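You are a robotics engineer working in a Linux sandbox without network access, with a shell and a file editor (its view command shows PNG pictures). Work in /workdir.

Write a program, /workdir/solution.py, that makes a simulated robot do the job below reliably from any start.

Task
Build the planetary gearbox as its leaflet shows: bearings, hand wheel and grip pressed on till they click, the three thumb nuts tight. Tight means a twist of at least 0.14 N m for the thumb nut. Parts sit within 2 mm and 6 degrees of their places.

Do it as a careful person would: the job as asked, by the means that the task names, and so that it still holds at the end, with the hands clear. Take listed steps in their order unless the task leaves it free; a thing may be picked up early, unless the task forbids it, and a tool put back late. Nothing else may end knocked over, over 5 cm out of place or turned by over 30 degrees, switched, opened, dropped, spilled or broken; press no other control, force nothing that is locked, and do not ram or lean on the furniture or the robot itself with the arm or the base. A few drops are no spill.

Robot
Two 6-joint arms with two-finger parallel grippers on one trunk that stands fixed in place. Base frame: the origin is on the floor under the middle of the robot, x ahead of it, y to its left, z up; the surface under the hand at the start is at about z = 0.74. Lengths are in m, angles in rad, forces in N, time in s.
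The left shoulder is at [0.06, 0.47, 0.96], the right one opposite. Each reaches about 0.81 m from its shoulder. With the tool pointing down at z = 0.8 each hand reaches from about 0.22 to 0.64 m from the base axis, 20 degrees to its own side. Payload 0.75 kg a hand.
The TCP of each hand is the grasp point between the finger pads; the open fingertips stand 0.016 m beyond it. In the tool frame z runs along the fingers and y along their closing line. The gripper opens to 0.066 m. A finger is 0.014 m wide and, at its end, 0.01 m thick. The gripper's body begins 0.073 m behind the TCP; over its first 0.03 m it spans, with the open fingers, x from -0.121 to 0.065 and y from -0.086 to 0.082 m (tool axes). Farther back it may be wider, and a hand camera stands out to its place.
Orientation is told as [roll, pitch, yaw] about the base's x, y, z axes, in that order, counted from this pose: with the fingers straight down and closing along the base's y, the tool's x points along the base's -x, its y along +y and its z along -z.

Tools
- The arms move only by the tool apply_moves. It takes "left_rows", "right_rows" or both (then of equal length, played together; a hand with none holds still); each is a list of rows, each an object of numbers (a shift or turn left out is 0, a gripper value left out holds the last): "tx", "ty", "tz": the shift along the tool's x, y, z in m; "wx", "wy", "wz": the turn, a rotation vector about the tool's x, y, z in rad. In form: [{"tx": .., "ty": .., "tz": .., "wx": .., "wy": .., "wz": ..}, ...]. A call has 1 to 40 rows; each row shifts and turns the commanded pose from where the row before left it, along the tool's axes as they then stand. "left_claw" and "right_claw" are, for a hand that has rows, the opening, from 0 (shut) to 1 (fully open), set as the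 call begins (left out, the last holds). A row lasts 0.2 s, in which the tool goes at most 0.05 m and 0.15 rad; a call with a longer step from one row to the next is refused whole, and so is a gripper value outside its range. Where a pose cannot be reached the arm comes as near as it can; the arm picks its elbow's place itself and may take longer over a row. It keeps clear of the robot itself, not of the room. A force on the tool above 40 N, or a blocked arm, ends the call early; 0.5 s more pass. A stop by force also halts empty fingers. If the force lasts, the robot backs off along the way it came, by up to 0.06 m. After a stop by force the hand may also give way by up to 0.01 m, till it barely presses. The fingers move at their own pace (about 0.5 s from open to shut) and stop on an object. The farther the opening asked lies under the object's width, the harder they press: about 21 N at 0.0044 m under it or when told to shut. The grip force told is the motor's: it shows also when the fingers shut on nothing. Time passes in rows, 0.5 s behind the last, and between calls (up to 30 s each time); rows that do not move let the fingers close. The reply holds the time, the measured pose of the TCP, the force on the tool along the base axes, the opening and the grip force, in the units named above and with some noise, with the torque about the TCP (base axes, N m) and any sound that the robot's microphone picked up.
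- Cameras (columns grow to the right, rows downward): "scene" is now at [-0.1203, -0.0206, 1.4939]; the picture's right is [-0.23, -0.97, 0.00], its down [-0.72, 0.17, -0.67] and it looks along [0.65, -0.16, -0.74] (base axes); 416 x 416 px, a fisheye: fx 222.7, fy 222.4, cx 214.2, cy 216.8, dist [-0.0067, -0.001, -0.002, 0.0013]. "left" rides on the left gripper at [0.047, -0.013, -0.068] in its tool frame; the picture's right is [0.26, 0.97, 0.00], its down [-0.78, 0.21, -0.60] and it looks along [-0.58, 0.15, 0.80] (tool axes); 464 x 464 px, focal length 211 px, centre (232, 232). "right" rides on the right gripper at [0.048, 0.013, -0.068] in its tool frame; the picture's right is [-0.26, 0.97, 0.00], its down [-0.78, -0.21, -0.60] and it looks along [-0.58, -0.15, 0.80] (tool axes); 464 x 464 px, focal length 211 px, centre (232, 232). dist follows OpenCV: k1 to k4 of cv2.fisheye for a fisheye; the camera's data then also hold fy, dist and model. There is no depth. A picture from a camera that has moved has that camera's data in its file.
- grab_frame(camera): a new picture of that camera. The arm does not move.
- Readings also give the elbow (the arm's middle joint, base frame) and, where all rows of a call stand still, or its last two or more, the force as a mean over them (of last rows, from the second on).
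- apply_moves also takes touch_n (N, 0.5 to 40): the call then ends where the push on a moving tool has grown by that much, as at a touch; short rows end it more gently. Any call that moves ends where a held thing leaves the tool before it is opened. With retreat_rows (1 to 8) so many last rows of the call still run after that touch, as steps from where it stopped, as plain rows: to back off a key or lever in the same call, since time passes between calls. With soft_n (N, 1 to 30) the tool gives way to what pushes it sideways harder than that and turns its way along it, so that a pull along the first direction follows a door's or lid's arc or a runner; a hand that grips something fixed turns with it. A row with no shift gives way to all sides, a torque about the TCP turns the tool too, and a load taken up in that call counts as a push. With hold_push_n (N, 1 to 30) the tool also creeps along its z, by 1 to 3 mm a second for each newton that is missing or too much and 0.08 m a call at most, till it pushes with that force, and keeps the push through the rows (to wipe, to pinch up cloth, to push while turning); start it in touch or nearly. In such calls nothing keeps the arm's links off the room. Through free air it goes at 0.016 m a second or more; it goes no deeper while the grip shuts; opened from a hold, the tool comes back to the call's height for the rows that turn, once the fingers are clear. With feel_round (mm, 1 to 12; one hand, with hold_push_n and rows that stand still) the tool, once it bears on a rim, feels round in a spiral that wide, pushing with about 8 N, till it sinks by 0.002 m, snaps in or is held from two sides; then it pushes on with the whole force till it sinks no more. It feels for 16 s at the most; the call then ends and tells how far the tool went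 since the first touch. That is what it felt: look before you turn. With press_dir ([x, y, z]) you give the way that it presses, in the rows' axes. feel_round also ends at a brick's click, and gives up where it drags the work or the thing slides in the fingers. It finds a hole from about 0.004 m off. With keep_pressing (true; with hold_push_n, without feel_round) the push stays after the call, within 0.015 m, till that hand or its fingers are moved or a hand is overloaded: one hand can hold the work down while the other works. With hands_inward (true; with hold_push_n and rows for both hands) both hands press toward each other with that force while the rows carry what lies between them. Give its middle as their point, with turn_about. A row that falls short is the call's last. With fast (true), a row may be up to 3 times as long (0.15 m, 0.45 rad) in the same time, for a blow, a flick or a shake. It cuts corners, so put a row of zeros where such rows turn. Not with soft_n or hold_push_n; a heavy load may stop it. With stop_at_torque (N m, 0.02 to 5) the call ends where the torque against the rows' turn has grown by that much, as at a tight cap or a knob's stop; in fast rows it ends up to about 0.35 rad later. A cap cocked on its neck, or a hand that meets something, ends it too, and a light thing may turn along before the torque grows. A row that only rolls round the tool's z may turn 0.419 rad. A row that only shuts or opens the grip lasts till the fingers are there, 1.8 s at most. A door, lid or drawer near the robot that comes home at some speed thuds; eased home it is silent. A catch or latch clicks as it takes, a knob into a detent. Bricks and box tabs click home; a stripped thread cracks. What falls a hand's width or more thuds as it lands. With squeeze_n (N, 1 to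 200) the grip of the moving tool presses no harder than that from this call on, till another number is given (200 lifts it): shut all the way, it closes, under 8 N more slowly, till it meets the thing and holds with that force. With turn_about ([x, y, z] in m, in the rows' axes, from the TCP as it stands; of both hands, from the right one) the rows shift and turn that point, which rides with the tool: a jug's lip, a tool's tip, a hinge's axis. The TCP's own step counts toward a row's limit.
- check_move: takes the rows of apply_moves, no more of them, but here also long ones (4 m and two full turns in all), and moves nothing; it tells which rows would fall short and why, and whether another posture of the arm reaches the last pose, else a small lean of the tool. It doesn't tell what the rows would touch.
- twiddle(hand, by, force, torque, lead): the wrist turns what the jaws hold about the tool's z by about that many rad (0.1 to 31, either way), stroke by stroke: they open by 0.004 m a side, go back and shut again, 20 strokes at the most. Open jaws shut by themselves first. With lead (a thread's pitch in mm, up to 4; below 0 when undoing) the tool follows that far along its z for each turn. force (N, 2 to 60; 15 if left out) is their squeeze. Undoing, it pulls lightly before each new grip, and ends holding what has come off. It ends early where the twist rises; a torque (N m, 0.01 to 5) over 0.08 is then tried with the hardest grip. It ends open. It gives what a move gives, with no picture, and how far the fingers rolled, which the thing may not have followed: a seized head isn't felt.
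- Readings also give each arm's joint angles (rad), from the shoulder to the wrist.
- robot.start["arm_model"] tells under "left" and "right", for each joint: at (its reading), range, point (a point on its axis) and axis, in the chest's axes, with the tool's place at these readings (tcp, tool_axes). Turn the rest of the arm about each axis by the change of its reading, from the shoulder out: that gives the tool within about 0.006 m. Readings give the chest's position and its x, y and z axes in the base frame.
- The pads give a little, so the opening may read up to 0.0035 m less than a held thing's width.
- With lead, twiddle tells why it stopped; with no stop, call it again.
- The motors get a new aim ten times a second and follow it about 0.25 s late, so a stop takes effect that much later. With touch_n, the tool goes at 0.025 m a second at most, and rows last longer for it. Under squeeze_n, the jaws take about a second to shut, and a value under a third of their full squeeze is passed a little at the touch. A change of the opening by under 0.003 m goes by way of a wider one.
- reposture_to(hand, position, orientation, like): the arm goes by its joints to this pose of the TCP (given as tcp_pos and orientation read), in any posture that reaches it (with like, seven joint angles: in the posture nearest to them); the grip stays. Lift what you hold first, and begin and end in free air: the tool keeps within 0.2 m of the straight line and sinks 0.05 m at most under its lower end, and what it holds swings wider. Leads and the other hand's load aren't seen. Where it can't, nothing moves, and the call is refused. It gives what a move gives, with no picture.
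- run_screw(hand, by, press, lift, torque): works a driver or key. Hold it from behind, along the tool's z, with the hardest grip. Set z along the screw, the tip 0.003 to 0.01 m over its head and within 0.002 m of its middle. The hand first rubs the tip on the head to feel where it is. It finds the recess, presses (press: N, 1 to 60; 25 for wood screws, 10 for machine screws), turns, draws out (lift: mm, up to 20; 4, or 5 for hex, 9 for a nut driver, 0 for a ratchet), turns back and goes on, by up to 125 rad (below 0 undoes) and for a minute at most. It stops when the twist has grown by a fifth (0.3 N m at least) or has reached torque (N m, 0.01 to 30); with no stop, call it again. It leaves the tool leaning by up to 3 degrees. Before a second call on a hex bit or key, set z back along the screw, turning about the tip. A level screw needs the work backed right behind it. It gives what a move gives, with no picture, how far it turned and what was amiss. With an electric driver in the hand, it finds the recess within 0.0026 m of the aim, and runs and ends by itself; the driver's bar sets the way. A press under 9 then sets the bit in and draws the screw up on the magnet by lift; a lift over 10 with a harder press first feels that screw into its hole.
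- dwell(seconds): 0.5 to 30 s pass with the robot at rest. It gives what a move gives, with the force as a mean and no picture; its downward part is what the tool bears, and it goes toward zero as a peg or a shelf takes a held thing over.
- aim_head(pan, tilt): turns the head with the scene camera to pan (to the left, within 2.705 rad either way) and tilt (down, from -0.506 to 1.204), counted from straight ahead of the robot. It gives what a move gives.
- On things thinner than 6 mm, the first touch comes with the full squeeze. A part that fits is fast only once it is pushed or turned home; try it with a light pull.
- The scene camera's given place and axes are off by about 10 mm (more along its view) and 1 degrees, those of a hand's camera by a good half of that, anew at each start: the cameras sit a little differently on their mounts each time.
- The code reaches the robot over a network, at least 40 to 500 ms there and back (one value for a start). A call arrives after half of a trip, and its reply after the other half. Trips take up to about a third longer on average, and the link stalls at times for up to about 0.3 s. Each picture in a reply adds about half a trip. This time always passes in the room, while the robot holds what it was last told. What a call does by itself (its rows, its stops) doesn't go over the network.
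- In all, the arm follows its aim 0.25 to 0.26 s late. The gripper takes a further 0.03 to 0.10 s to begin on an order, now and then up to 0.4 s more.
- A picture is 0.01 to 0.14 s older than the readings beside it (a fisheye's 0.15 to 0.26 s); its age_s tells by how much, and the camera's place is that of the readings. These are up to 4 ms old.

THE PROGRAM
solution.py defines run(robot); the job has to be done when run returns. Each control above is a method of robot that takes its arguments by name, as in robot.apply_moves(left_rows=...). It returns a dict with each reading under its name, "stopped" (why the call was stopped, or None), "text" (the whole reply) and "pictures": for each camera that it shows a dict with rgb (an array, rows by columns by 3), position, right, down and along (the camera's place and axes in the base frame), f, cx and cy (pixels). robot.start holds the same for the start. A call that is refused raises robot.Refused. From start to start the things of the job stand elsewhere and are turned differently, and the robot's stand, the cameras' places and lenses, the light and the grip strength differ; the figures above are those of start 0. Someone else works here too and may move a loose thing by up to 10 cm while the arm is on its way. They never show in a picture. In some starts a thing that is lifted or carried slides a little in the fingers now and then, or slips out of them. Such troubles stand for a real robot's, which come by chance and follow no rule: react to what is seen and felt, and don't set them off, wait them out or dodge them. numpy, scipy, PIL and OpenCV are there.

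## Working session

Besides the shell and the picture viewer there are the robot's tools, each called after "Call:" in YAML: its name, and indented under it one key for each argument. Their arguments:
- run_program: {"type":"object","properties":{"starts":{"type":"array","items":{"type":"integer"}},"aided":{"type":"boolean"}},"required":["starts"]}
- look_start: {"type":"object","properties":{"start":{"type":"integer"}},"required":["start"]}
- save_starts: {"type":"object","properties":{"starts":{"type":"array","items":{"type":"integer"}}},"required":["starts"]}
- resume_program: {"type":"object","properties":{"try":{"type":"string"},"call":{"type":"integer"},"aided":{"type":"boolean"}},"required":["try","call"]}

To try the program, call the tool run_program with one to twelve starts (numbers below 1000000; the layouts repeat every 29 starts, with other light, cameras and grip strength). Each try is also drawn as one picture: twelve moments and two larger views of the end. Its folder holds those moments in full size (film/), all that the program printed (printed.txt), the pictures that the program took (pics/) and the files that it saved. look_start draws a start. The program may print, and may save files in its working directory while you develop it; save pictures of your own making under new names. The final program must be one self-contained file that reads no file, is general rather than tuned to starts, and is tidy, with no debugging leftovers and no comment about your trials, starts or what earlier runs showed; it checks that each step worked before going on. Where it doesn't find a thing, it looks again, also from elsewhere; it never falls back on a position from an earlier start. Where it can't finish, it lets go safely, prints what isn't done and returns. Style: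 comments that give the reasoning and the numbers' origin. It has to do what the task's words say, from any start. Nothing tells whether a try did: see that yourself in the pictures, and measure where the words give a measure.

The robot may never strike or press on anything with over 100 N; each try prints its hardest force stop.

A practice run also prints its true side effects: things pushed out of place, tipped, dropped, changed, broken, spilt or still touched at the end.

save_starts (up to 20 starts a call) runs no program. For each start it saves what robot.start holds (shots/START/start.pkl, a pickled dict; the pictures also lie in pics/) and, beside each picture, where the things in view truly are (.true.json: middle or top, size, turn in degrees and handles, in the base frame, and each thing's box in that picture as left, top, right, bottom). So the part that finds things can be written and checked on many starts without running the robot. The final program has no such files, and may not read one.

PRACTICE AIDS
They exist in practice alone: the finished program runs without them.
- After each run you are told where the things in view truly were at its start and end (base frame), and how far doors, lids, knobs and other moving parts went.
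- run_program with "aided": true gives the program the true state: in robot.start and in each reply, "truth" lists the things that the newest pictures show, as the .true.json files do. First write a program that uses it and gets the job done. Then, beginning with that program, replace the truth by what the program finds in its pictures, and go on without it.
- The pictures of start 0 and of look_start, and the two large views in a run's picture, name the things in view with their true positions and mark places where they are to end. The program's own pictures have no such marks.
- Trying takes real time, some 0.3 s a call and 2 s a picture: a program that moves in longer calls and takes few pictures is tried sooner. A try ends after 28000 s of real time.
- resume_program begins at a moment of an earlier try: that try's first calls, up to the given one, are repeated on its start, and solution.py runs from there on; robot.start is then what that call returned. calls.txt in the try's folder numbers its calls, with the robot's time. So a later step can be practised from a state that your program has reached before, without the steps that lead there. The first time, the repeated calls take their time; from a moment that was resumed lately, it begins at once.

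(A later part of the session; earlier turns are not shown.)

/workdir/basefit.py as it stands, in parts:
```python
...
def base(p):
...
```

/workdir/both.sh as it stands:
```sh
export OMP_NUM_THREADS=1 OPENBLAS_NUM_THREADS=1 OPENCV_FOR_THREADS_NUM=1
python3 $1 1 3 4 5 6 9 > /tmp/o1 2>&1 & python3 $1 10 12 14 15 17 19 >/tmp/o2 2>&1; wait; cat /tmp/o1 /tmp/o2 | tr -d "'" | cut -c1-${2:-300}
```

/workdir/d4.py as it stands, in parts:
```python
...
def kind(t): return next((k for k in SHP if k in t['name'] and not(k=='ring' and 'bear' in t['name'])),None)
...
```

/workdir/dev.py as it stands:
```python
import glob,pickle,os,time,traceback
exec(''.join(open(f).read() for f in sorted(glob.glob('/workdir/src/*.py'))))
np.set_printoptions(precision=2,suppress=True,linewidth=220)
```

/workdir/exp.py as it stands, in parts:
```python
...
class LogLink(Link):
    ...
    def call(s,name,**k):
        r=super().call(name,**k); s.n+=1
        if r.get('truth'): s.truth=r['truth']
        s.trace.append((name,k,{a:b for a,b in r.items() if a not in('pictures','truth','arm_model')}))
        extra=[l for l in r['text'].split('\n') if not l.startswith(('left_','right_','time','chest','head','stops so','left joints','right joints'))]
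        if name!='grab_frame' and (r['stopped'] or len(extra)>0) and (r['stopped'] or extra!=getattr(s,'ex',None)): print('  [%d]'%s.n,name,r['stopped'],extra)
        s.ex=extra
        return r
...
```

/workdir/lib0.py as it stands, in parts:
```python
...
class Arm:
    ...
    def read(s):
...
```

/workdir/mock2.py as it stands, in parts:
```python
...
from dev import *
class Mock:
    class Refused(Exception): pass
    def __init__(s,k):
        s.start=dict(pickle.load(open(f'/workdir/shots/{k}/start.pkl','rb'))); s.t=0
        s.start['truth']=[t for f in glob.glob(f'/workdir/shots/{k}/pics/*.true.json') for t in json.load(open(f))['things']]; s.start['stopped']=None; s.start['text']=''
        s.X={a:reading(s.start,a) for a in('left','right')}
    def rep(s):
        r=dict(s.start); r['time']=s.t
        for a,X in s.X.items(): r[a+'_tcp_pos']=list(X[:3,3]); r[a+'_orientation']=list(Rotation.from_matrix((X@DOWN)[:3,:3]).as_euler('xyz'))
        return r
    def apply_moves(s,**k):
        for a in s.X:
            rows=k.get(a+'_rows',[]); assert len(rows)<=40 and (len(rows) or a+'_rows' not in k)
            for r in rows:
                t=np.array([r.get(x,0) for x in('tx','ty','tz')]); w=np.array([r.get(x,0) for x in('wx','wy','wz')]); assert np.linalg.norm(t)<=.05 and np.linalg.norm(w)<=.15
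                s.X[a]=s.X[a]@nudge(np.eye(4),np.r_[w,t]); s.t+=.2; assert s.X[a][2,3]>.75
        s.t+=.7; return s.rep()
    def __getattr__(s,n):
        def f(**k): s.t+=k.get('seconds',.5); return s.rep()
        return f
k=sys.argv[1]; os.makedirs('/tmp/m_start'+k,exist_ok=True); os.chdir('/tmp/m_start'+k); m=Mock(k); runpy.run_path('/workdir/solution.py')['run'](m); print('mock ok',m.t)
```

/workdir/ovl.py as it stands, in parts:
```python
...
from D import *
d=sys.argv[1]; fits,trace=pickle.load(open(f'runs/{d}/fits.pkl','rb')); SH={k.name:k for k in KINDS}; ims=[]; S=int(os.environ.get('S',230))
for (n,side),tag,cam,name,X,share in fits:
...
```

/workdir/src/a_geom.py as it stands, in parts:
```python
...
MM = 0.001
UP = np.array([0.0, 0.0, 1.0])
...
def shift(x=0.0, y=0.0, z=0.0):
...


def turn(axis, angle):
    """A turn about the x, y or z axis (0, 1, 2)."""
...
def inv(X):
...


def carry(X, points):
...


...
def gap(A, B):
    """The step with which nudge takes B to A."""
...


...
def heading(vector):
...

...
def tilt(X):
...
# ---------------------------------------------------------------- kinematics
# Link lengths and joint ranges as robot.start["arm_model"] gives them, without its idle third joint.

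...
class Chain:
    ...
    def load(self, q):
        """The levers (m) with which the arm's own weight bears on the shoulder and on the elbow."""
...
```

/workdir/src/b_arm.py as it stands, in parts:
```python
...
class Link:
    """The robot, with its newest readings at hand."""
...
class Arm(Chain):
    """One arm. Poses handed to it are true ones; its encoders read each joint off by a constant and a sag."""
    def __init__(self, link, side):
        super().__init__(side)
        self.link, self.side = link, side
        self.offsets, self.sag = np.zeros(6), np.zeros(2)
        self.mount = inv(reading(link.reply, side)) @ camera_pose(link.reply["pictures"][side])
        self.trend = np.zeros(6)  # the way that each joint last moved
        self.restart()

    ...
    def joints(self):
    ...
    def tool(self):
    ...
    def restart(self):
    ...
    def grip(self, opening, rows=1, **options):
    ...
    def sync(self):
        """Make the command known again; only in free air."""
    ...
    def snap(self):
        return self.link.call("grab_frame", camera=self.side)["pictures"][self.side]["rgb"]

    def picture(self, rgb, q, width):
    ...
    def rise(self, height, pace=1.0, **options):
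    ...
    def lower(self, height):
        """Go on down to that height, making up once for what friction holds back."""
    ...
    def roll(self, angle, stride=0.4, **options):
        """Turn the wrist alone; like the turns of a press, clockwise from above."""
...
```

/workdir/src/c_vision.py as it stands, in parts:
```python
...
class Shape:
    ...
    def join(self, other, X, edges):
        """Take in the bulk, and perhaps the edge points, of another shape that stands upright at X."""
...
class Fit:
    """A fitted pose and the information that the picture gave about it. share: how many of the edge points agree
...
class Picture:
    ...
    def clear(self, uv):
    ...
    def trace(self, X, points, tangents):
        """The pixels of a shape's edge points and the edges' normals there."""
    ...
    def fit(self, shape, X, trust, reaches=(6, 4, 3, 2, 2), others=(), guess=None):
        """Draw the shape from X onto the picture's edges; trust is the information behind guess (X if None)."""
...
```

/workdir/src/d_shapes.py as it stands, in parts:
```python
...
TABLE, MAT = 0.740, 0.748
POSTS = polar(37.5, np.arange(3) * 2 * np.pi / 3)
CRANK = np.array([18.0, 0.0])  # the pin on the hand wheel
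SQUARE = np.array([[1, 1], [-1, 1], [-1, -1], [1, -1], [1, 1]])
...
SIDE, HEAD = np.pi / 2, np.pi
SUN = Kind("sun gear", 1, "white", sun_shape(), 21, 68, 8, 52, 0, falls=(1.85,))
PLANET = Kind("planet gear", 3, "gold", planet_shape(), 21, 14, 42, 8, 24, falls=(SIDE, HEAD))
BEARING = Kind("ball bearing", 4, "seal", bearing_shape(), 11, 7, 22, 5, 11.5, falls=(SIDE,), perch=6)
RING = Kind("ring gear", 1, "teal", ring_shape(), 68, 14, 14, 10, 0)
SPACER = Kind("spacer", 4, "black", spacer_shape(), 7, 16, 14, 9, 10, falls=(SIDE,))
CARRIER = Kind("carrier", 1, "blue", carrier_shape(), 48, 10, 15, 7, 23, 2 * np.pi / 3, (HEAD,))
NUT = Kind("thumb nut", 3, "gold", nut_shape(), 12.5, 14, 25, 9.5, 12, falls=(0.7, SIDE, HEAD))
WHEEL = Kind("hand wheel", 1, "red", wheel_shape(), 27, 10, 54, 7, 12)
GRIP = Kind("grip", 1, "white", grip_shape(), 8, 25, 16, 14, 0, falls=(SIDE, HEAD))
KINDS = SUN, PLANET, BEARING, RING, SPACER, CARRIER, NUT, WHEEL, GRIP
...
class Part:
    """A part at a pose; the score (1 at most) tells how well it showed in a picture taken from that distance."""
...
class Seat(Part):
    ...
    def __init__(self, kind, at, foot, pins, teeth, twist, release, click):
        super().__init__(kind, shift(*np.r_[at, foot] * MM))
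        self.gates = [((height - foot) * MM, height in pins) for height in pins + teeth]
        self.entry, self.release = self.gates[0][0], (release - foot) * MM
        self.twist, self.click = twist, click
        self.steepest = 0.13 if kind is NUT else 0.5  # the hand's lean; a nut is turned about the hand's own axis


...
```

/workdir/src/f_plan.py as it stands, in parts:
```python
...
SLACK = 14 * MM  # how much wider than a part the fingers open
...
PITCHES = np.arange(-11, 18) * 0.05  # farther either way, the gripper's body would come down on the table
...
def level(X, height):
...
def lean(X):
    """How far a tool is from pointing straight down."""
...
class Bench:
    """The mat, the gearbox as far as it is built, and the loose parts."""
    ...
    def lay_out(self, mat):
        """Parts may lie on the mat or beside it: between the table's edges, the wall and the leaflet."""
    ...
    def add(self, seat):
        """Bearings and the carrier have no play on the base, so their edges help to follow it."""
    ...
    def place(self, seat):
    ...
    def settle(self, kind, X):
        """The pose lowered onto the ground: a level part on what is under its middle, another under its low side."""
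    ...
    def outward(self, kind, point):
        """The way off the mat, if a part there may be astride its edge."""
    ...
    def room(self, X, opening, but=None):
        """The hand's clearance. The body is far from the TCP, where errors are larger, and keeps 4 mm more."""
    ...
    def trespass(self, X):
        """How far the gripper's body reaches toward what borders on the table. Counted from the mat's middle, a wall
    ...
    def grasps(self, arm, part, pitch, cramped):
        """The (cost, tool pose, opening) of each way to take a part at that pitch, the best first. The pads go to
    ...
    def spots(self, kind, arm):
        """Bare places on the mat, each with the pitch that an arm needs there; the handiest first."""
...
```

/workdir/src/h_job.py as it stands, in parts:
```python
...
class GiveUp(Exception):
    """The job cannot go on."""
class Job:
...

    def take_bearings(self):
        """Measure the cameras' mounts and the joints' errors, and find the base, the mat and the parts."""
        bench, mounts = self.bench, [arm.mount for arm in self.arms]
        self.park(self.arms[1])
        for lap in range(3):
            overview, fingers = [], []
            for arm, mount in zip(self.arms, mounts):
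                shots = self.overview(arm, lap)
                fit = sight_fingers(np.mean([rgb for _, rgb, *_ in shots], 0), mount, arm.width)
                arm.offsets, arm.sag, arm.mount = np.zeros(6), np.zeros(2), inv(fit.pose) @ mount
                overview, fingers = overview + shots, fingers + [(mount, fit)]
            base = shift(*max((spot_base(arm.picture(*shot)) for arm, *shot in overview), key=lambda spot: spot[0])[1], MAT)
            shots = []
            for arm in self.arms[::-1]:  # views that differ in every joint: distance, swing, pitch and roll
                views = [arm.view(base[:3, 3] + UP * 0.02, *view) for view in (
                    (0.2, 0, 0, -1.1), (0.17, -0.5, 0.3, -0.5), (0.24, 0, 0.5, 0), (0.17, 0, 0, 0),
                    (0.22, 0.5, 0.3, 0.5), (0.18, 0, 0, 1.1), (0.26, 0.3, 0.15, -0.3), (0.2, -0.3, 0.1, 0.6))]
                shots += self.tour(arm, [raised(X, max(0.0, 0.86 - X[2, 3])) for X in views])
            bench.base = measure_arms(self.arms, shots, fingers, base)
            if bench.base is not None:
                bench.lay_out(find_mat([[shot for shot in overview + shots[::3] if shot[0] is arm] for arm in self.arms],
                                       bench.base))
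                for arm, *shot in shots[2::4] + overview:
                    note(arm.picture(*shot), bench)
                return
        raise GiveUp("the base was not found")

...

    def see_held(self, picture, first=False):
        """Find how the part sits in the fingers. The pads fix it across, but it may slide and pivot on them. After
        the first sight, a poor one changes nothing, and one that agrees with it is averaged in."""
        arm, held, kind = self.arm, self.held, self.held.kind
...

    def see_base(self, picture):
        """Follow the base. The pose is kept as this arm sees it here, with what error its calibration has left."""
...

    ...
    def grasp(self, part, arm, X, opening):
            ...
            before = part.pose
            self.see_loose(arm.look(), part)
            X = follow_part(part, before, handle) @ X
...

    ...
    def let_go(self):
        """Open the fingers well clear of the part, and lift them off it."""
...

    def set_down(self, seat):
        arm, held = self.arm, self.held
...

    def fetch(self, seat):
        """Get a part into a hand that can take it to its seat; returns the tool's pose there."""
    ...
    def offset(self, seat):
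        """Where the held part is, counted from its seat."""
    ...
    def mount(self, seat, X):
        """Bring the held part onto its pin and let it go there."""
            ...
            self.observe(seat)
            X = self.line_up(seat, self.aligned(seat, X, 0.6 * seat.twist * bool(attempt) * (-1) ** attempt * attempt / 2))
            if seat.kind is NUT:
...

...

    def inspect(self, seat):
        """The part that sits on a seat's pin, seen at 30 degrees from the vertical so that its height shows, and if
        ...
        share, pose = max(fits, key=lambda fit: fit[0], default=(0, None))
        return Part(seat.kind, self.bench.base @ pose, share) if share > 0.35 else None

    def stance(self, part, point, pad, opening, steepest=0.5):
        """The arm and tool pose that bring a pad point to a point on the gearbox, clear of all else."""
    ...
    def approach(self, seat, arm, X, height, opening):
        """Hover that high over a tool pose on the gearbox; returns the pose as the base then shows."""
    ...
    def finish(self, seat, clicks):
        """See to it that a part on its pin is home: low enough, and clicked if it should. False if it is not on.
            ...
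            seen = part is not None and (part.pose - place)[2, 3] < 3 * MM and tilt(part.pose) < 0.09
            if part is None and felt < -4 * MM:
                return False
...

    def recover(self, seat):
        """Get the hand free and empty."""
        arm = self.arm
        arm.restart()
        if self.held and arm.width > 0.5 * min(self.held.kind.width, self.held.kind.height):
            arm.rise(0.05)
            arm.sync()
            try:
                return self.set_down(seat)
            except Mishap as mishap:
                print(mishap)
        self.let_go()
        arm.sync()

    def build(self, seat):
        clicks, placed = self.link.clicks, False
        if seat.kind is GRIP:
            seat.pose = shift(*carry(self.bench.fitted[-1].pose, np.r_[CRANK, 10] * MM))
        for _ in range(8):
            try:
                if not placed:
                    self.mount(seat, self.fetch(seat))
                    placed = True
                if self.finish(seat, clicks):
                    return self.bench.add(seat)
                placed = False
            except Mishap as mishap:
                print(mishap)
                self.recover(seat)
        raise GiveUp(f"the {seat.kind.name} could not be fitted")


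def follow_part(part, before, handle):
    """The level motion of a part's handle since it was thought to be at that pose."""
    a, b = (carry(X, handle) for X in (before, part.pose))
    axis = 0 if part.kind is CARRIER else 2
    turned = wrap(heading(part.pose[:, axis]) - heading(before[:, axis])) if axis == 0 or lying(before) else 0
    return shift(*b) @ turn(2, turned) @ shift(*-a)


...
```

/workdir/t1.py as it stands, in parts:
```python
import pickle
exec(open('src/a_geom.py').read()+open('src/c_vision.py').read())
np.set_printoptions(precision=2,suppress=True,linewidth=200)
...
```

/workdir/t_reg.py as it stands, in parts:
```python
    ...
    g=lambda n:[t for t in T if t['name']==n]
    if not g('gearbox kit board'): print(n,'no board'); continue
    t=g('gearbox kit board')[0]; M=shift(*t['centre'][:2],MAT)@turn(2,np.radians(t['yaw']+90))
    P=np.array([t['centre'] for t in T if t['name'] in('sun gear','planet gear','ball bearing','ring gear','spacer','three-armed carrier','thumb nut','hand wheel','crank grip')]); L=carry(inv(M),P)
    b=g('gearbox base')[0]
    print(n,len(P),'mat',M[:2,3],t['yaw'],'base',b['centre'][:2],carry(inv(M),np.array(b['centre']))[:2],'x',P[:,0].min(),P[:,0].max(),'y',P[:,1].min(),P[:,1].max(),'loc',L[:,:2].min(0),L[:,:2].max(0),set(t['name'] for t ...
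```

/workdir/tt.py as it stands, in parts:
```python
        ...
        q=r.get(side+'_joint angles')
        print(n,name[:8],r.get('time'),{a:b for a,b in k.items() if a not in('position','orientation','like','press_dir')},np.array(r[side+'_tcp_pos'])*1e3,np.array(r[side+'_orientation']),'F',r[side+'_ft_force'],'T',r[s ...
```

```bash
cd /workdir; cat > ed.py <<'E'
def sub(f,a,b):
    s=open(f).read(); assert s.count(a)==1,(f,a,s.count(a)); open(f,'w').write(s.replace(a,b))
def between(f,a,b,new):
    s=open(f).read(); i=s.index(a); j=s.index(b,i); open(f,'w').write(s[:i]+new+s[j:])
A,B,C,D,E,F,G,H=['/workdir/src/'+x for x in('a_geom.py','b_arm.py','c_vision.py','d_shapes.py','e_calib.py','f_plan.py','g_find.py','h_job.py')]
E
python3 - <<'E'
from ed import *
sub(H,'0.6 * seat.twist * bool(attempt) * (-1) ** attempt * attempt / 2','0.3 * seat.twist * attempt * (-1) ** attempt')
sub(H,'''            if part is None and felt < -4 * MM:''','''            if felt < -4 * MM and not seen:''')
between(H,'    def recover(','def follow_part','''    def recover(self, seat):
        """Get the hand free and empty. True if it still had its part and has set it down."""
        arm = self.arm
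        arm.restart()
        if self.held and arm.width > 0.5 * min(self.held.kind.width, self.held.kind.height):
            arm.rise(0.05)
            arm.sync()
            try:
                self.set_down(seat)
                return True
            except Mishap as mishap:
                print(mishap)
        self.let_go()
        arm.sync()
        return False

    def build(self, seat):
        """Fit one part. One that has got away from the fingers may have fallen onto its pin."""
        clicks, placed, astray = self.link.clicks, False, False
        if seat.kind is GRIP:
            seat.pose = shift(*carry(self.bench.fitted[-1].pose, np.r_[CRANK, 10] * MM))
        for _ in range(8):
            try:
                if not placed and not (astray and self.inspect(seat, 0.55)):
                    astray = False
                    X = self.fetch(seat)
                    astray = True
                    self.mount(seat, X)
                placed = True
                if self.finish(seat, clicks):
                    return self.bench.add(seat)
                placed = astray = False
            except Mishap as mishap:
                print(mishap)
                astray &= not self.recover(seat)
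        raise GiveUp(f"the {seat.kind.name} could not be fitted")


''')
sub(H,'def inspect(self, seat):','def inspect(self, seat, least=0.35):')
sub(H,'if share > 0.35 else None','if share > least else None')
E
cat > harness.py <<'E'
"""Development wrapper: runs src/*.py with a log (out.txt) and the fits drawn later by ovl.py (fits.pkl)."""
import os
os.environ['OMP_NUM_THREADS']='1'; os.environ['OPENBLAS_NUM_THREADS']='1'
from dev import *
import dev,sys,resource
cv2.setNumThreads(1)
TK={'sun gear':SUN,'planet gear':PLANET,'ball bearing':BEARING,'ring gear':RING,'spacer':SPACER,'three-armed carrier':CARRIER,'thumb nut':NUT,'hand wheel':WHEEL,'crank grip':GRIP}
mm=lambda v:(np.asarray(v)*1e3).round(1)
class S: n=0; t=0; truth=None; fits=[]; job=None; pic=None; depth=0; trace=[]; tn=0; limit=1e9; cam=None; ctx={}; wall=time.time()
def log(*a): print('%4d %6.1f'%(S.n,S.t),' '*S.depth,*a)
_call=Link.call
def call(s,name,**k):
    r=_call(s,name,**k); S.n+=1; S.t=r.get('time',S.t)
    if r.get('truth'): S.truth=r['truth']; S.tn=S.n
    S.trace.append((name,{a:b for a,b in k.items() if 'rows' not in a},{a:b for a,b in r.items() if a not in('pictures','arm_model','text')}))
    if name=='grab_frame': S.pic=(S.n,k['camera'])
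    extra=[l for l in r['text'].split('\n') if not l.startswith(('left_','right_','time','chest','head ','stops so','left joints','right joints','stopped in'))]
    if name!='grab_frame' and (r['stopped'] or extra): log('!',(r['stopped'] or '').replace('; the commanded pose is now the measured one','').replace('stopped in ','')[:90],str(extra)[:200])
    return r
Link.call=call
def true(kind,p):
    if not S.truth or S.tn!=S.n: return ''
    t=min([t for t in S.truth if TK.get(t['name']) is kind],key=lambda t:np.linalg.norm(np.array(t['centre'])-p),default=None)
    if t is None or np.linalg.norm(np.subtract(t['centre'],p))>.06: return 'T(-)'
    b=[u for u in S.truth if u['name']=='gearbox base']
    rel=np.subtract(t['centre'],b[0]['centre']) if b else [9,9,9]; r=np.hypot(*rel[:2])*1e3
    return 'T(%d,%d %sf%.0f y%d t%d)'%(*mm(t['centre'][:2]),'r%.0f '%r if r<90 else '',(t['centre'][2]-t['size'][2]/2-MAT)*1e3,t['yaw'],t['tilt'])
def keep(tag,picture,name,fit): S.fits.append((S.pic,tag,picture.camera,name,fit.pose,fit.share))
_look=Arm.look
def look(a):
    p=_look(a); j=S.job; b=j.bench
    S.ctx[S.n]=dict(side=a.side,camera=p.camera,mount=a.mount,tool=a.tool,width=a.width,base=b.base,mat=b.mat,held=j.held and (j.held.kind.name,j.held.pose),fitted=[(q.kind.name,q.pose) for q in b.fitted],loose=[(q.kind.name,q.pose,q.score) for q in b.loose]); return p
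Arm.look=look
def wrapm(name,after=None,before=None,owner=None):
    owner=owner or Job; f=getattr(owner,name)
    def g(*a,**k):
        if before: log(name,before(*a,**k)); S.depth+=1
        c=time.process_time()
        try: r=f(*a,**k)
        finally:
            if before: S.depth-=1
        if after:
            m=after(r,*a,**k); c=time.process_time()-c
            if m is not None: log(name,'>',m,'cpu%.1f'%c if c>3 else '')
        return r
    setattr(owner,name,g)
deg=lambda x:round(float(np.degrees(x)),1)
def a_held(f,j,p,first=False): keep('held',p,j.held.kind.name,f); X=j.arm.tool@j.held.pose; return '%s t%.1f f%.1f sh%.2f %s%s'%(mm(j.held.pose[:3,3]),deg(tilt(X)),(X[2,3]-MAT)*1e3,f.share,'w%.1f '%(j.arm.width*1e3)*first,true(j.held.kind,X[:3,3]))
def a_base(f,j,p):
    keep('base',p,'base',f); d=gap(j.bench.base,getattr(S,'B',j.bench.base)); S.B=j.bench.base
    return '%s %.1f sh%.2f'%(mm(d[3:]),deg(d[2]),f.share) if f.share<.55 or np.linalg.norm(d[3:])>.003 or abs(d[2])>.03 else None
def a_loose(f,j,p,part): keep('loose',p,part.kind.name,f); return '%s t%.0f sh%.2f'%(mm(part.pose[:3,3]),deg(tilt(f.pose)),f.share)
def a_locate(f,p,part,b): keep('locate',p,part.kind.name,f); return '%s t%.0f sh%.2f sc%.2f %s'%(mm(f.pose[:3,3]),deg(tilt(f.pose)),f.share,part.score,true(part.kind,part.middle))
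def a_sight(f,j,p,seat): keep('sight',p,seat.kind.name,f); return '%s t%.1f y%.0f sh%.2f %s'%(mm((f.pose-j.bench.place(seat))[:3,3]),deg(tilt(f.pose)),deg(heading(f.pose[:,0])),f.share,true(seat.kind,f.pose[:3,3]))
wrapm('see_held',a_held); wrapm('see_base',a_base); wrapm('see_loose',a_loose); wrapm('locate',a_locate,owner=dev); wrapm('sight',a_sight)
def b_build(j,s):
    dump()
    if S.t>S.limit: raise GiveUp('time limit')
    return '=========== %s  cpu %.0f rss %d wall %.0f'%(s.kind.name,time.process_time(),resource.getrusage(0).ru_maxrss//1024,time.time()-S.wall)
wrapm('build',None,b_build)
wrapm('plan',lambda r,j,p,s:'%s lean%.2f z%.1f'%(r[0].side,lean(r[1]),(r[1][2,3]-MAT)*1e3))
wrapm('line_up',lambda r,j,s,X:'%s lean%.2f q2 %.2f'%(mm(j.offset(s)),lean(r),j.arm.joints[2]))
wrapm('passes',lambda r,j,s,h,p:'%s gate%.0f %s'%(r,h*1e3,mm(j.offset(s))))
for m in('set_down','recover','search'): wrapm(m,None,lambda *a:'')
wrapm('tamp',lambda r,j,s,p,f:'%d N felt %.1f'%(f,r*1e3))
wrapm('take_bearings',lambda r,j:'base %s %.0f, %d loose: %s'%(mm(j.bench.base[:2,3]),deg(heading(j.bench.base[:,0])),len(j.bench.loose),' '.join('%s:%s'%(k.name[:4],','.join('%d'%min(99,p.score*100) for p in j.bench.loose if p.kind is k)) for k in KINDS)))
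def probe(j,tag):
    a=j.arm; T=a.link.reply[a.side+'_ft_torque'][2]; Fz=a.link.reply[a.side+'_ft_force'][2]; a.look()
    log(tag,'z%.1f'%((a.tool[2,3]-MAT)*1e3),'q5 %.2f'%a.joints[5],'w%.1f'%(a.width*1e3),'Tz',T,'Fz',Fz,true(NUT,a.tool[:3,3]),[(*mm(t['centre'][:2]).astype(int).tolist(),t['yaw']) for t in S.truth or [] if t['name']=='gearbox base'])
Job.probe=probe
_init=Job.__init__
def init(j,robot): S.job=j; _init(j,robot)
Job.__init__=init
def dump(): pickle.dump((S.fits,S.trace),open('fits.pkl','wb')); pickle.dump(S.ctx,open('ctx.pkl','wb'))
def main(robot,seats=None):
    sys.stdout=open('out.txt','w',buffering=1)
    if seats: dev.leaflet=seats
    try: dev.run(robot)
    except Exception: print(traceback.format_exc()[-1500:])
    log('end cpu %.0f wall %.0f'%(time.process_time(),time.time()-S.wall)); dump(); sys.stdout=sys.__stdout__
E
cat > solution.py <<'E'
import sys; sys.path.insert(0,'/workdir')
from harness import *
N=int(os.getcwd().split('start')[-1])
full=leaflet
VAR={19:['stop','light','twid'],17:['stop','push','light'],1:['push','twid0','stop'],14:['light','stop2','full']}
def tighten(self,seat,part):
    v=VAR[N].pop(0); log('VARIANT',v)
    point=carry(self.bench.place(seat),UP*3.5*MM); wide=NUT.width+8*MM
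    arm,X=self.stance(part,point,lambda pitch:np.array([0,0,16])*MM,wide,0.25)
    X=self.approach(seat,arm,X,22*MM,wide); arm.lower(X[2,3]); self.probe('down lean %.2f'%lean(X))
    back=lambda:arm.roll(-2.85-arm.sense*arm.joints[5]); room=lambda:2.85-arm.sense*arm.joints[5]
    if v.startswith('twid'):
        for k in range(2):
            arm.roll(-1.5-arm.sense*arm.joints[5])
            self.link.call('twiddle',hand=arm.side,by=20,force=15,torque=0.2,**({'lead':1.25} if v=='twid' else {})); arm.restart(); self.probe('twiddle'); arm.grip(wide,2)
    else:
        stops=0
        for k in range(9):
            back(); arm.grip(0,3,squeeze_n=8 if v=='light' else 200)
            if v=='light': r=arm.roll(room())
            if v=='full': r=arm.roll(room(),0.3,stop_at_torque=0.3)
            if v=='stop': r=arm.roll(room(),0.4,stop_at_torque=0.15)
            if v=='stop2': r=arm.roll(room(),0.15,stop_at_torque=0.1)
            if v=='push': r=arm.roll(room(),0.25,stop_at_torque=0.2,hold_push_n=6,press_dir=[0,0,1])
            T=r[arm.side+'_ft_torque'][2]; self.probe('stroke %d'%k)
            if r['stopped'] or abs(T)>.13:
                stops+=1
                if room()>.6:
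                    out=[]
                    for i in range(6):
                        q=arm.joints[5]; r=arm.roll(0.03); out.append((round(float(arm.sense*(arm.joints[5]-q)),3),r[arm.side+'_ft_torque'][2]))
                        if abs(out[-1][1])>.35: break
                    log('steps',out); self.probe('stepped')
            arm.grip(wide,2,squeeze_n=200)
            if stops>=2: break
    arm.grip(NUT.width+SLACK,2); arm.rise(0.05); arm.sync(); self.probe('done')
    return True
Job.tighten=tighten
def short():
    L=full()
    if N in VAR: return [s for s in L if s.kind is NUT]
    S.limit=800; return L
def run(robot): main(robot,short)
E
cat > mock3.py <<'E'
"""dry run of the planning and motion logic with the vision stubbed out"""
import sys,json
from dev import *
import dev
src=open('mock2.py').read(); exec(src[src.index('class Mock'):src.index("k=sys.argv[1]")].replace('np.linalg.norm(w)<=.15','np.linalg.norm(w)<=(.15 if len(r)>1 else .419)'))
TK={'sun gear':SUN,'planet gear':PLANET,'ball bearing':BEARING,'ring gear':RING,'spacer':SPACER,'three-armed carrier':CARRIER,'thumb nut':NUT,'hand wheel':WHEEL,'crank grip':GRIP}
mm=lambda v:(np.asarray(v)*1e3).round(); rng=np.random.default_rng(0); out=[]
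def bearings(j):
    T=[]
    for t in pickle.load(open(f'runs/019_start{k_}/log.pkl','rb'))[2]:
        if not any(u['name']==t['name'] and np.linalg.norm(np.subtract(u['centre'],t['centre']))<.005 for u in T): T.append(t)
    b=j.bench; g=lambda n:[t for t in T if t['name']==n][0]; t=g('gearbox base'); b.base=shift(*t['centre'][:2],MAT)@turn(2,np.radians(t['yaw']+90))
    t=g('gearbox kit board'); b.lay_out(shift(*t['centre'][:2],MAT)@turn(2,np.radians(t['yaw']+90))); b.clutter[:]=False; j.arm=j.arms[0]
    for t in T:
        if t['name'] in TK:
            k=TK[t['name']]; o=b.outward(k,np.array(t['centre'])); y=o if o is not None and 3<t['tilt']<60 else rng.uniform(0,6.28)
            X=shift(*t['centre'])@turn(2,y)@turn(1,np.radians(t['tilt']))@shift(z=-t['size'][2]/2); b.loose.append(Part(k,b.settle(k,X)))
    for k in KINDS:
        for _ in range(k.count-sum(p.kind is k for p in b.loose)): b.loose.append(Part(k,shift(*b.spots(k,j.arms[1])[0][1])))
Job.take_bearings=bearings; dev.note=lambda *a:None; dev.locate=lambda p,part,b:Fit(part.pose,0,1,1); Arm.look=lambda a:None; Arm.drag=lambda a,q:0*q
Job.see_held=Job.see_base=Job.see_loose=Job.probe=lambda *a,**k:None; Bench.grounded=lambda b,k,X,p:X
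def sight(j,p,s): j.link.clicks+=getattr(s,'n',0); s.n=1; return Fit(j.bench.place(s),0,1,1)
Job.sight=sight
_plan=Job.plan
def plan(j,p,s):
    c=time.process_time()
    try: a,X,w=_plan(j,p,s)
    except Mishap:
        b=j.bench; print(p.kind.name,carry(inv(b.mat),p.middle),p.pose[:3,2],'near',[(q.kind.name,mm(q.middle-p.middle)) for q in b.loose if np.linalg.norm(q.middle-p.middle)<.07],[[len(b.grasps(a,p,x,True)) for x in PITCHES[1::3]] for a in j.arms]); raise
    c=time.process_time()-c; out.append('%s%s%s%s%s%s'%(p.kind.name[-4:],'/t%d'%np.degrees(tilt(p.pose)) if tilt(p.pose)>.1 else '',a.side[0].upper(),'%.2f'%lean(X) if lean(X)>.01 else '','(%.0fs)'%c if c>2 else '','!%.0f'%(j.bench.trespass(X)*1e3) if j.bench.trespass(X)>.005 else '')); return a,X,w
Job.plan=plan; _sd=Job.set_down
def sd(j,s):
    _sd(j,s); p=j.bench.loose[-1]; t=tilt(p.pose); out[-1]+='>%.2f,%.2f t%d'%(*p.pose[:2,3],np.degrees(t))
    if min(t,np.pi-t)<.4: p.pose=level(p.pose,MAT)
Job.set_down=sd
if os.environ.get('X'): exec(os.environ['X'])
for k_ in sys.argv[1:]:
    k=k_; m=Mock(k); rng=np.random.default_rng(int(k)+int(os.environ.get('SEED',0))); out.clear(); c=time.process_time()
    try: dev.run(m)
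    except Exception: print(traceback.format_exc()[-600:]); break
    print(k,'t%.0f cpu%.0f'%(m.t,time.process_time()-c),' '.join(o for o in out if len(o)>5))
E
sed -i 's/self.steepest = 0.13 if kind is NUT/self.steepest = 0.18 if kind is NUT/' src/d_shapes.py
time SEED=1 sh both.sh mock3.py 520
```

```text
1 t807 cpu21 gear/t19R0.30 gear/t14R ringR0.20 acerL0.40 acerR0.10  nut/t48L0.70(4s)  nutL0.50(5s)>0.42,0.13 t0
3 t836 cpu28 gear/t19L gearR0.20 gear/t15R0.05 gear/t21R0.30 ringR0.20 ringR0.10 acerR0.10 rierL0.30 ringR0.10 acer/t90R0.85(15s)>0.32,0.11 t9 gripR0.40
4 t920 cpu45 gearR0.50(2s)>0.37,-0.04 t0 gearL0.20 gear/t22R gear/t15R ringR0.40(6s) ringR0.40(4s) ringR0.20 acerR0.50(4s) acerR0.40(6s) acerR0.10 rierL0.70>0.51,0.20 t0 ringR0.40(3s) acer/t90L0.85(11s)>0.47,0.19 t9 gripR0.50>0.35,-0.01 t0
5 t845 cpu23 gearL0.05 gearR0.05 gear/t19R ringR0.10 acerR0.30 acer/t90R0.85(16s)>0.32,0.14 t9 heelL0.50>0.43,0.12 t0
6 t883 cpu19 gearR0.20 gear/t17L0.30 gear/t17R gear/t19R ringR0.30 ringR0.30 ringR0.10 acerL0.30 acerR0.70!11>0.46,0.05 t0 acerR0.30 rierL0.40 ringR0.30  nutL0.05 acerR0.30(2s) gripR0.30(2s)
9 t919 cpu36 gear/t18L0.10 gearR0.20 ringR0.20 ringR0.20 acerR0.20 acerR0.10 rierL0.60>0.52,0.26 t0 ringR0.10  nut/t48L0.80(2s)  nutL0.30>0.50,0.23 t0 acer/t90R0.80>0.30,-0.04 t90 acer/t90L0.85(19s)>0.46,0.17 t9 gripR0.20
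10 t819 cpu44 gear/t22L gearR0.40 gear/t17R0.10 ringR0.10 ringR0.10 acerR0.10 rierR0.40  nutR0.10  nut/t50L0.50(30s)>0.34,-0.12 t0 heelL0.15 gripR0.10
12 t926 cpu17 gear/t18L gearR0.70>0.32,-0.07 t0 gearL0.15 gear/t17R0.20 gearR0.30 ringL0.30(3s) ringR0.20 acerL0.50 acerL0.80>0.55,0.35 t0 acerL0.80>0.54,0.35 t0 ringR0.20 acerL0.80>0.55,0.35 t0 gripR0.30
14 t1065 cpu31 gearL0.50>0.54,0.25 t0 gearR0.50(2s)>0.38,0.03 t0 gearR(2s)>0.38,0.00 t0 ringL0.15 ringL0.40(3s) ringL0.50>0.54,0.25 t0 acerL0.40 acerR0.50 rierL0.05 ringR>0.37,-0.01 t0  nut/t10L  nut/t34L0.50  nut/t90L(3s)>0.56,0.46 t90  nut/t90L0.85(5s)>0.55,0.40 t9 acerR>0.37,-0.01 t0 acerL0.05 gripR0.80>0.38,0.03 t0
15 t845 cpu12 gearL0.40 gear/t22L0.80>0.34,0.04 t17 ringL0.15 acerL0.20 acerL0.50 acerL0.50 ringL0.40  nut/t10L  nut/t36L0.50 acerR>0.32,0.02 t0 gripL0.10
the thumb nut could not be brought into a hold that suits its seat
the thumb nut could not be brought into a hold that suits its seat
the thumb nut could not be brought into a hold that suits its seat
the thumb nut could not be brought into a hold that suits its seat
the thumb nut could not be brought into a hold that suits its seat
the thumb nut could not be brought into a hold that suits its seat
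the thumb nut could not be brought into a hold that suits its seat
the thumb nut could not be brought into a hold that suits its seat
Stopped: the thumb nut could not be fitted. Not fitted: thumb nut, thumb nut, spacer, hand wheel, grip
17 t1531 cpu65 gearR0.20 gearR0.30 gearR0.50(3s)>0.37,0.13 t0 ringR0.30 ringR0.30 ringR0.50(4s) acerL0.50 acerR0.20 acerR0.50 rierR0.50 ringR0.40(3s)  nutL>0.50,0.23 t0  nutL>0.50,0.23 t0  nutL>0.50,0.23 t0  nutL>0.50,0.23 t0  nutL>0.50,0.23 t0  nutL>0.50,0.23 t0  nutL>0.50,0.23 t0  nutL>0.50,0.23 t0  nutL>0.50,0.23 t0  nutL>0.50,0.23 t0  nutL>0.50,0.23 t0  nutL>0.50,0.23 t0  nutL>0.50,0.23 t0  nutL>0.50,0.23 t0  nutL>0.50,0.23 t0  nutL>0.50,0.23 t0  nutL>0.50,0.23 t0  nutL>0.50,0.23 t0  nutL>0.50,0.23 t0  nutL>0.5
19 t858 cpu54 gearR0.50(4s) gearR0.50(4s) gear/t21R0.10 ringR0.50(5s)>0.35,-0.01 t0 ringL0.10 ringR0.40(6s) ringR0.20 acerR0.50(7s) acerR0.50 rierL0.30 ringR0.40(4s)  nut/t10L0.05 acerR0.40(5s) gripR0.40(8s)
real	3m46.723s
user	6m35.482s
sys	0m1.478s
```

```bash
cd /workdir && ls && wc -l src/* && cat solution.py && cat harness.py
```

```text
D.py
__pycache__
an1.py
an2.py
an3.py
an4.py
an5.py
an6.py
an7.py
basefit.py
basefit2.py
basep.npy
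both.sh
cal019.pkl
crop.py
d2.py
d3.py
d4.py
d5.py
data.py
dev.py
dims.py
ed.py
ev.py
exp.py
exp2.py
fing.npz
fing.py
fing2.py
fing3.py
harness.py
kin.py
kinfit.py
lib0.py
lib1.py
mock0.py
mock1.py
mock2.py
mock3.py
mont.py
ov.py
ovl.py
pics
plot.py
prof.py
runs
shots
shots_view.py
shp.py
sol018.py
solution.py
src
start0
t1.py
t2.py
t3.py
t_base.py
t_loc.py
t_lv.py
t_p.py
t_reach.py
t_reg.py
t_spot.py
t_v.py
teeth_old.txt
tile.py
tomo.py
tr.py
tt.py
v
  138 src/a_geom.py
  242 src/b_arm.py
  260 src/c_vision.py
  198 src/d_shapes.py
  122 src/e_calib.py
  266 src/f_plan.py
  158 src/g_find.py
  508 src/h_job.py
 1892 total
import sys; sys.path.insert(0,'/workdir')
from harness import *
N=int(os.getcwd().split('start')[-1])
full=leaflet
VAR={19:['stop','light','twid'],17:['stop','push','light'],1:['push','twid0','stop'],14:['light','stop2','full']}
def tighten(self,seat,part):
    v=VAR[N].pop(0); log('VARIANT',v)
    point=carry(self.bench.place(seat),UP*3.5*MM); wide=NUT.width+8*MM
    arm,X=self.stance(part,point,lambda pitch:np.array([0,0,16])*MM,wide,0.25)
    X=self.approach(seat,arm,X,22*MM,wide); arm.lower(X[2,3]); self.probe('down lean %.2f'%lean(X))
    back=lambda:arm.roll(-2.85-arm.sense*arm.joints[5]); room=lambda:2.85-arm.sense*arm.joints[5]
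    if v.startswith('twid'):
        for k in range(2):
            arm.roll(-1.5-arm.sense*arm.joints[5])
            self.link.call('twiddle',hand=arm.side,by=20,force=15,torque=0.2,**({'lead':1.25} if v=='twid' else {})); arm.restart(); self.probe('twiddle'); arm.grip(wide,2)
    else:
        stops=0
        for k in range(9):
            back(); arm.grip(0,3,squeeze_n=8 if v=='light' else 200)
            if v=='light': r=arm.roll(room())
            if v=='full': r=arm.roll(room(),0.3,stop_at_torque=0.3)
            if v=='stop': r=arm.roll(room(),0.4,stop_at_torque=0.15)
            if v=='stop2': r=arm.roll(room(),0.15,stop_at_torque=0.1)
            if v=='push': r=arm.roll(room(),0.25,stop_at_torque=0.2,hold_push_n=6,press_dir=[0,0,1])
            T=r[arm.side+'_ft_torque'][2]; self.probe('stroke %d'%k)
            if r['stopped'] or abs(T)>.13:
                stops+=1
                if room()>.6:
                    out=[]
                    for i in range(6):
                        q=arm.joints[5]; r=arm.roll(0.03); out.append((round(float(arm.sense*(arm.joints[5]-q)),3),r[arm.side+'_ft_torque'][2]))
                        if abs(out[-1][1])>.35: break
                    log('steps',out); self.probe('stepped')
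            arm.grip(wide,2,squeeze_n=200)
            if stops>=2: break
    arm.grip(NUT.width+SLACK,2); arm.rise(0.05); arm.sync(); self.probe('done')
    return True
Job.tighten=tighten
def short():
    L=full()
    if N in VAR: return [s for s in L if s.kind is NUT]
    S.limit=800; return L
def run(robot): main(robot,short)
"""Development wrapper: runs src/*.py with a log (out.txt) and the fits drawn later by ovl.py (fits.pkl)."""
import os
os.environ['OMP_NUM_THREADS']='1'; os.environ['OPENBLAS_NUM_THREADS']='1'
from dev import *
import dev,sys,resource
cv2.setNumThreads(1)
TK={'sun gear':SUN,'planet gear':PLANET,'ball bearing':BEARING,'ring gear':RING,'spacer':SPACER,'three-armed carrier':CARRIER,'thumb nut':NUT,'hand wheel':WHEEL,'crank grip':GRIP}
mm=lambda v:(np.asarray(v)*1e3).round(1)
class S: n=0; t=0; truth=None; fits=[]; job=None; pic=None; depth=0; trace=[]; tn=0; limit=1e9; cam=None; ctx={}; wall=time.time()
def log(*a): print('%4d %6.1f'%(S.n,S.t),' '*S.depth,*a)
_call=Link.call
def call(s,name,**k):
    r=_call(s,name,**k); S.n+=1; S.t=r.get('time',S.t)
    if r.get('truth'): S.truth=r['truth']; S.tn=S.n
    S.trace.append((name,{a:b for a,b in k.items() if 'rows' not in a},{a:b for a,b in r.items() if a not in('pictures','arm_model','text')}))
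    if name=='grab_frame': S.pic=(S.n,k['camera'])
    extra=[l for l in r['text'].split('\n') if not l.startswith(('left_','right_','time','chest','head ','stops so','left joints','right joints','stopped in'))]
    if name!='grab_frame' and (r['stopped'] or extra): log('!',(r['stopped'] or '').replace('; the commanded pose is now the measured one','').replace('stopped in ','')[:90],str(extra)[:200])
    return r
Link.call=call
def true(kind,p):
    if not S.truth or S.tn!=S.n: return ''
    t=min([t for t in S.truth if TK.get(t['name']) is kind],key=lambda t:np.linalg.norm(np.array(t['centre'])-p),default=None)
    if t is None or np.linalg.norm(np.subtract(t['centre'],p))>.06: return 'T(-)'
    b=[u for u in S.truth if u['name']=='gearbox base']
    rel=np.subtract(t['centre'],b[0]['centre']) if b else [9,9,9]; r=np.hypot(*rel[:2])*1e3
    return 'T(%d,%d %sf%.0f y%d t%d)'%(*mm(t['centre'][:2]),'r%.0f '%r if r<90 else '',(t['centre'][2]-t['size'][2]/2-MAT)*1e3,t['yaw'],t['tilt'])
def keep(tag,picture,name,fit): S.fits.append((S.pic,tag,picture.camera,name,fit.pose,fit.share))
_look=Arm.look
def look(a):
    p=_look(a); j=S.job; b=j.bench
    S.ctx[S.n]=dict(side=a.side,camera=p.camera,mount=a.mount,tool=a.tool,width=a.width,base=b.base,mat=b.mat,held=j.held and (j.held.kind.name,j.held.pose),fitted=[(q.kind.name,q.pose) for q in b.fitted],loose=[(q.kind.name,q.pose,q.score) for q in b.loose]); return p
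Arm.look=look
def wrapm(name,after=None,before=None,owner=None):
    owner=owner or Job; f=getattr(owner,name)
    def g(*a,**k):
        if before: log(name,before(*a,**k)); S.depth+=1
        c=time.process_time()
        try: r=f(*a,**k)
        finally:
            if before: S.depth-=1
        if after:
            m=after(r,*a,**k); c=time.process_time()-c
            if m is not None: log(name,'>',m,'cpu%.1f'%c if c>3 else '')
        return r
    setattr(owner,name,g)
deg=lambda x:round(float(np.degrees(x)),1)
def a_held(f,j,p,first=False): keep('held',p,j.held.kind.name,f); X=j.arm.tool@j.held.pose; return '%s t%.1f f%.1f sh%.2f %s%s'%(mm(j.held.pose[:3,3]),deg(tilt(X)),(X[2,3]-MAT)*1e3,f.share,'w%.1f '%(j.arm.width*1e3)*first,true(j.held.kind,X[:3,3]))
def a_base(f,j,p):
    keep('base',p,'base',f); d=gap(j.bench.base,getattr(S,'B',j.bench.base)); S.B=j.bench.base
    return '%s %.1f sh%.2f'%(mm(d[3:]),deg(d[2]),f.share) if f.share<.55 or np.linalg.norm(d[3:])>.003 or abs(d[2])>.03 else None
def a_loose(f,j,p,part): keep('loose',p,part.kind.name,f); return '%s t%.0f sh%.2f'%(mm(part.pose[:3,3]),deg(tilt(f.pose)),f.share)
def a_locate(f,p,part,b): keep('locate',p,part.kind.name,f); return '%s t%.0f sh%.2f sc%.2f %s'%(mm(f.pose[:3,3]),deg(tilt(f.pose)),f.share,part.score,true(part.kind,part.middle))
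def a_sight(f,j,p,seat): keep('sight',p,seat.kind.name,f); return '%s t%.1f y%.0f sh%.2f %s'%(mm((f.pose-j.bench.place(seat))[:3,3]),deg(tilt(f.pose)),deg(heading(f.pose[:,0])),f.share,true(seat.kind,f.pose[:3,3]))
wrapm('see_held',a_held); wrapm('see_base',a_base); wrapm('see_loose',a_loose); wrapm('locate',a_locate,owner=dev); wrapm('sight',a_sight)
def b_build(j,s):
    dump()
    if S.t>S.limit: raise GiveUp('time limit')
    return '=========== %s  cpu %.0f rss %d wall %.0f'%(s.kind.name,time.process_time(),resource.getrusage(0).ru_maxrss//1024,time.time()-S.wall)
wrapm('build',None,b_build)
wrapm('plan',lambda r,j,p,s:'%s lean%.2f z%.1f'%(r[0].side,lean(r[1]),(r[1][2,3]-MAT)*1e3))
wrapm('line_up',lambda r,j,s,X:'%s lean%.2f q2 %.2f'%(mm(j.offset(s)),lean(r),j.arm.joints[2]))
wrapm('passes',lambda r,j,s,h,p:'%s gate%.0f %s'%(r,h*1e3,mm(j.offset(s))))
for m in('set_down','recover','search'): wrapm(m,None,lambda *a:'')
wrapm('tamp',lambda r,j,s,p,f:'%d N felt %.1f'%(f,r*1e3))
wrapm('take_bearings',lambda r,j:'base %s %.0f, %d loose: %s'%(mm(j.bench.base[:2,3]),deg(heading(j.bench.base[:,0])),len(j.bench.loose),' '.join('%s:%s'%(k.name[:4],','.join('%d'%min(99,p.score*100) for p in j.bench.loose if p.kind is k)) for k in KINDS)))
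def probe(j,tag):
    a=j.arm; T=a.link.reply[a.side+'_ft_torque'][2]; Fz=a.link.reply[a.side+'_ft_force'][2]; a.look()
    log(tag,'z%.1f'%((a.tool[2,3]-MAT)*1e3),'q5 %.2f'%a.joints[5],'w%.1f'%(a.width*1e3),'Tz',T,'Fz',Fz,true(NUT,a.tool[:3,3]),[(*mm(t['centre'][:2]).astype(int).tolist(),t['yaw']) for t in S.truth or [] if t['name']=='gearbox base'])
Job.probe=probe
_init=Job.__init__
def init(j,robot): S.job=j; _init(j,robot)
Job.__init__=init
def dump(): pickle.dump((S.fits,S.trace),open('fits.pkl','wb')); pickle.dump(S.ctx,open('ctx.pkl','wb'))
def main(robot,seats=None):
    sys.stdout=open('out.txt','w',buffering=1)
    if seats: dev.leaflet=seats
    try: dev.run(robot)
    except Exception: print(traceback.format_exc()[-1500:])
    log('end cpu %.0f wall %.0f'%(time.process_time(),time.time()-S.wall)); dump(); sys.stdout=sys.__stdout__
```

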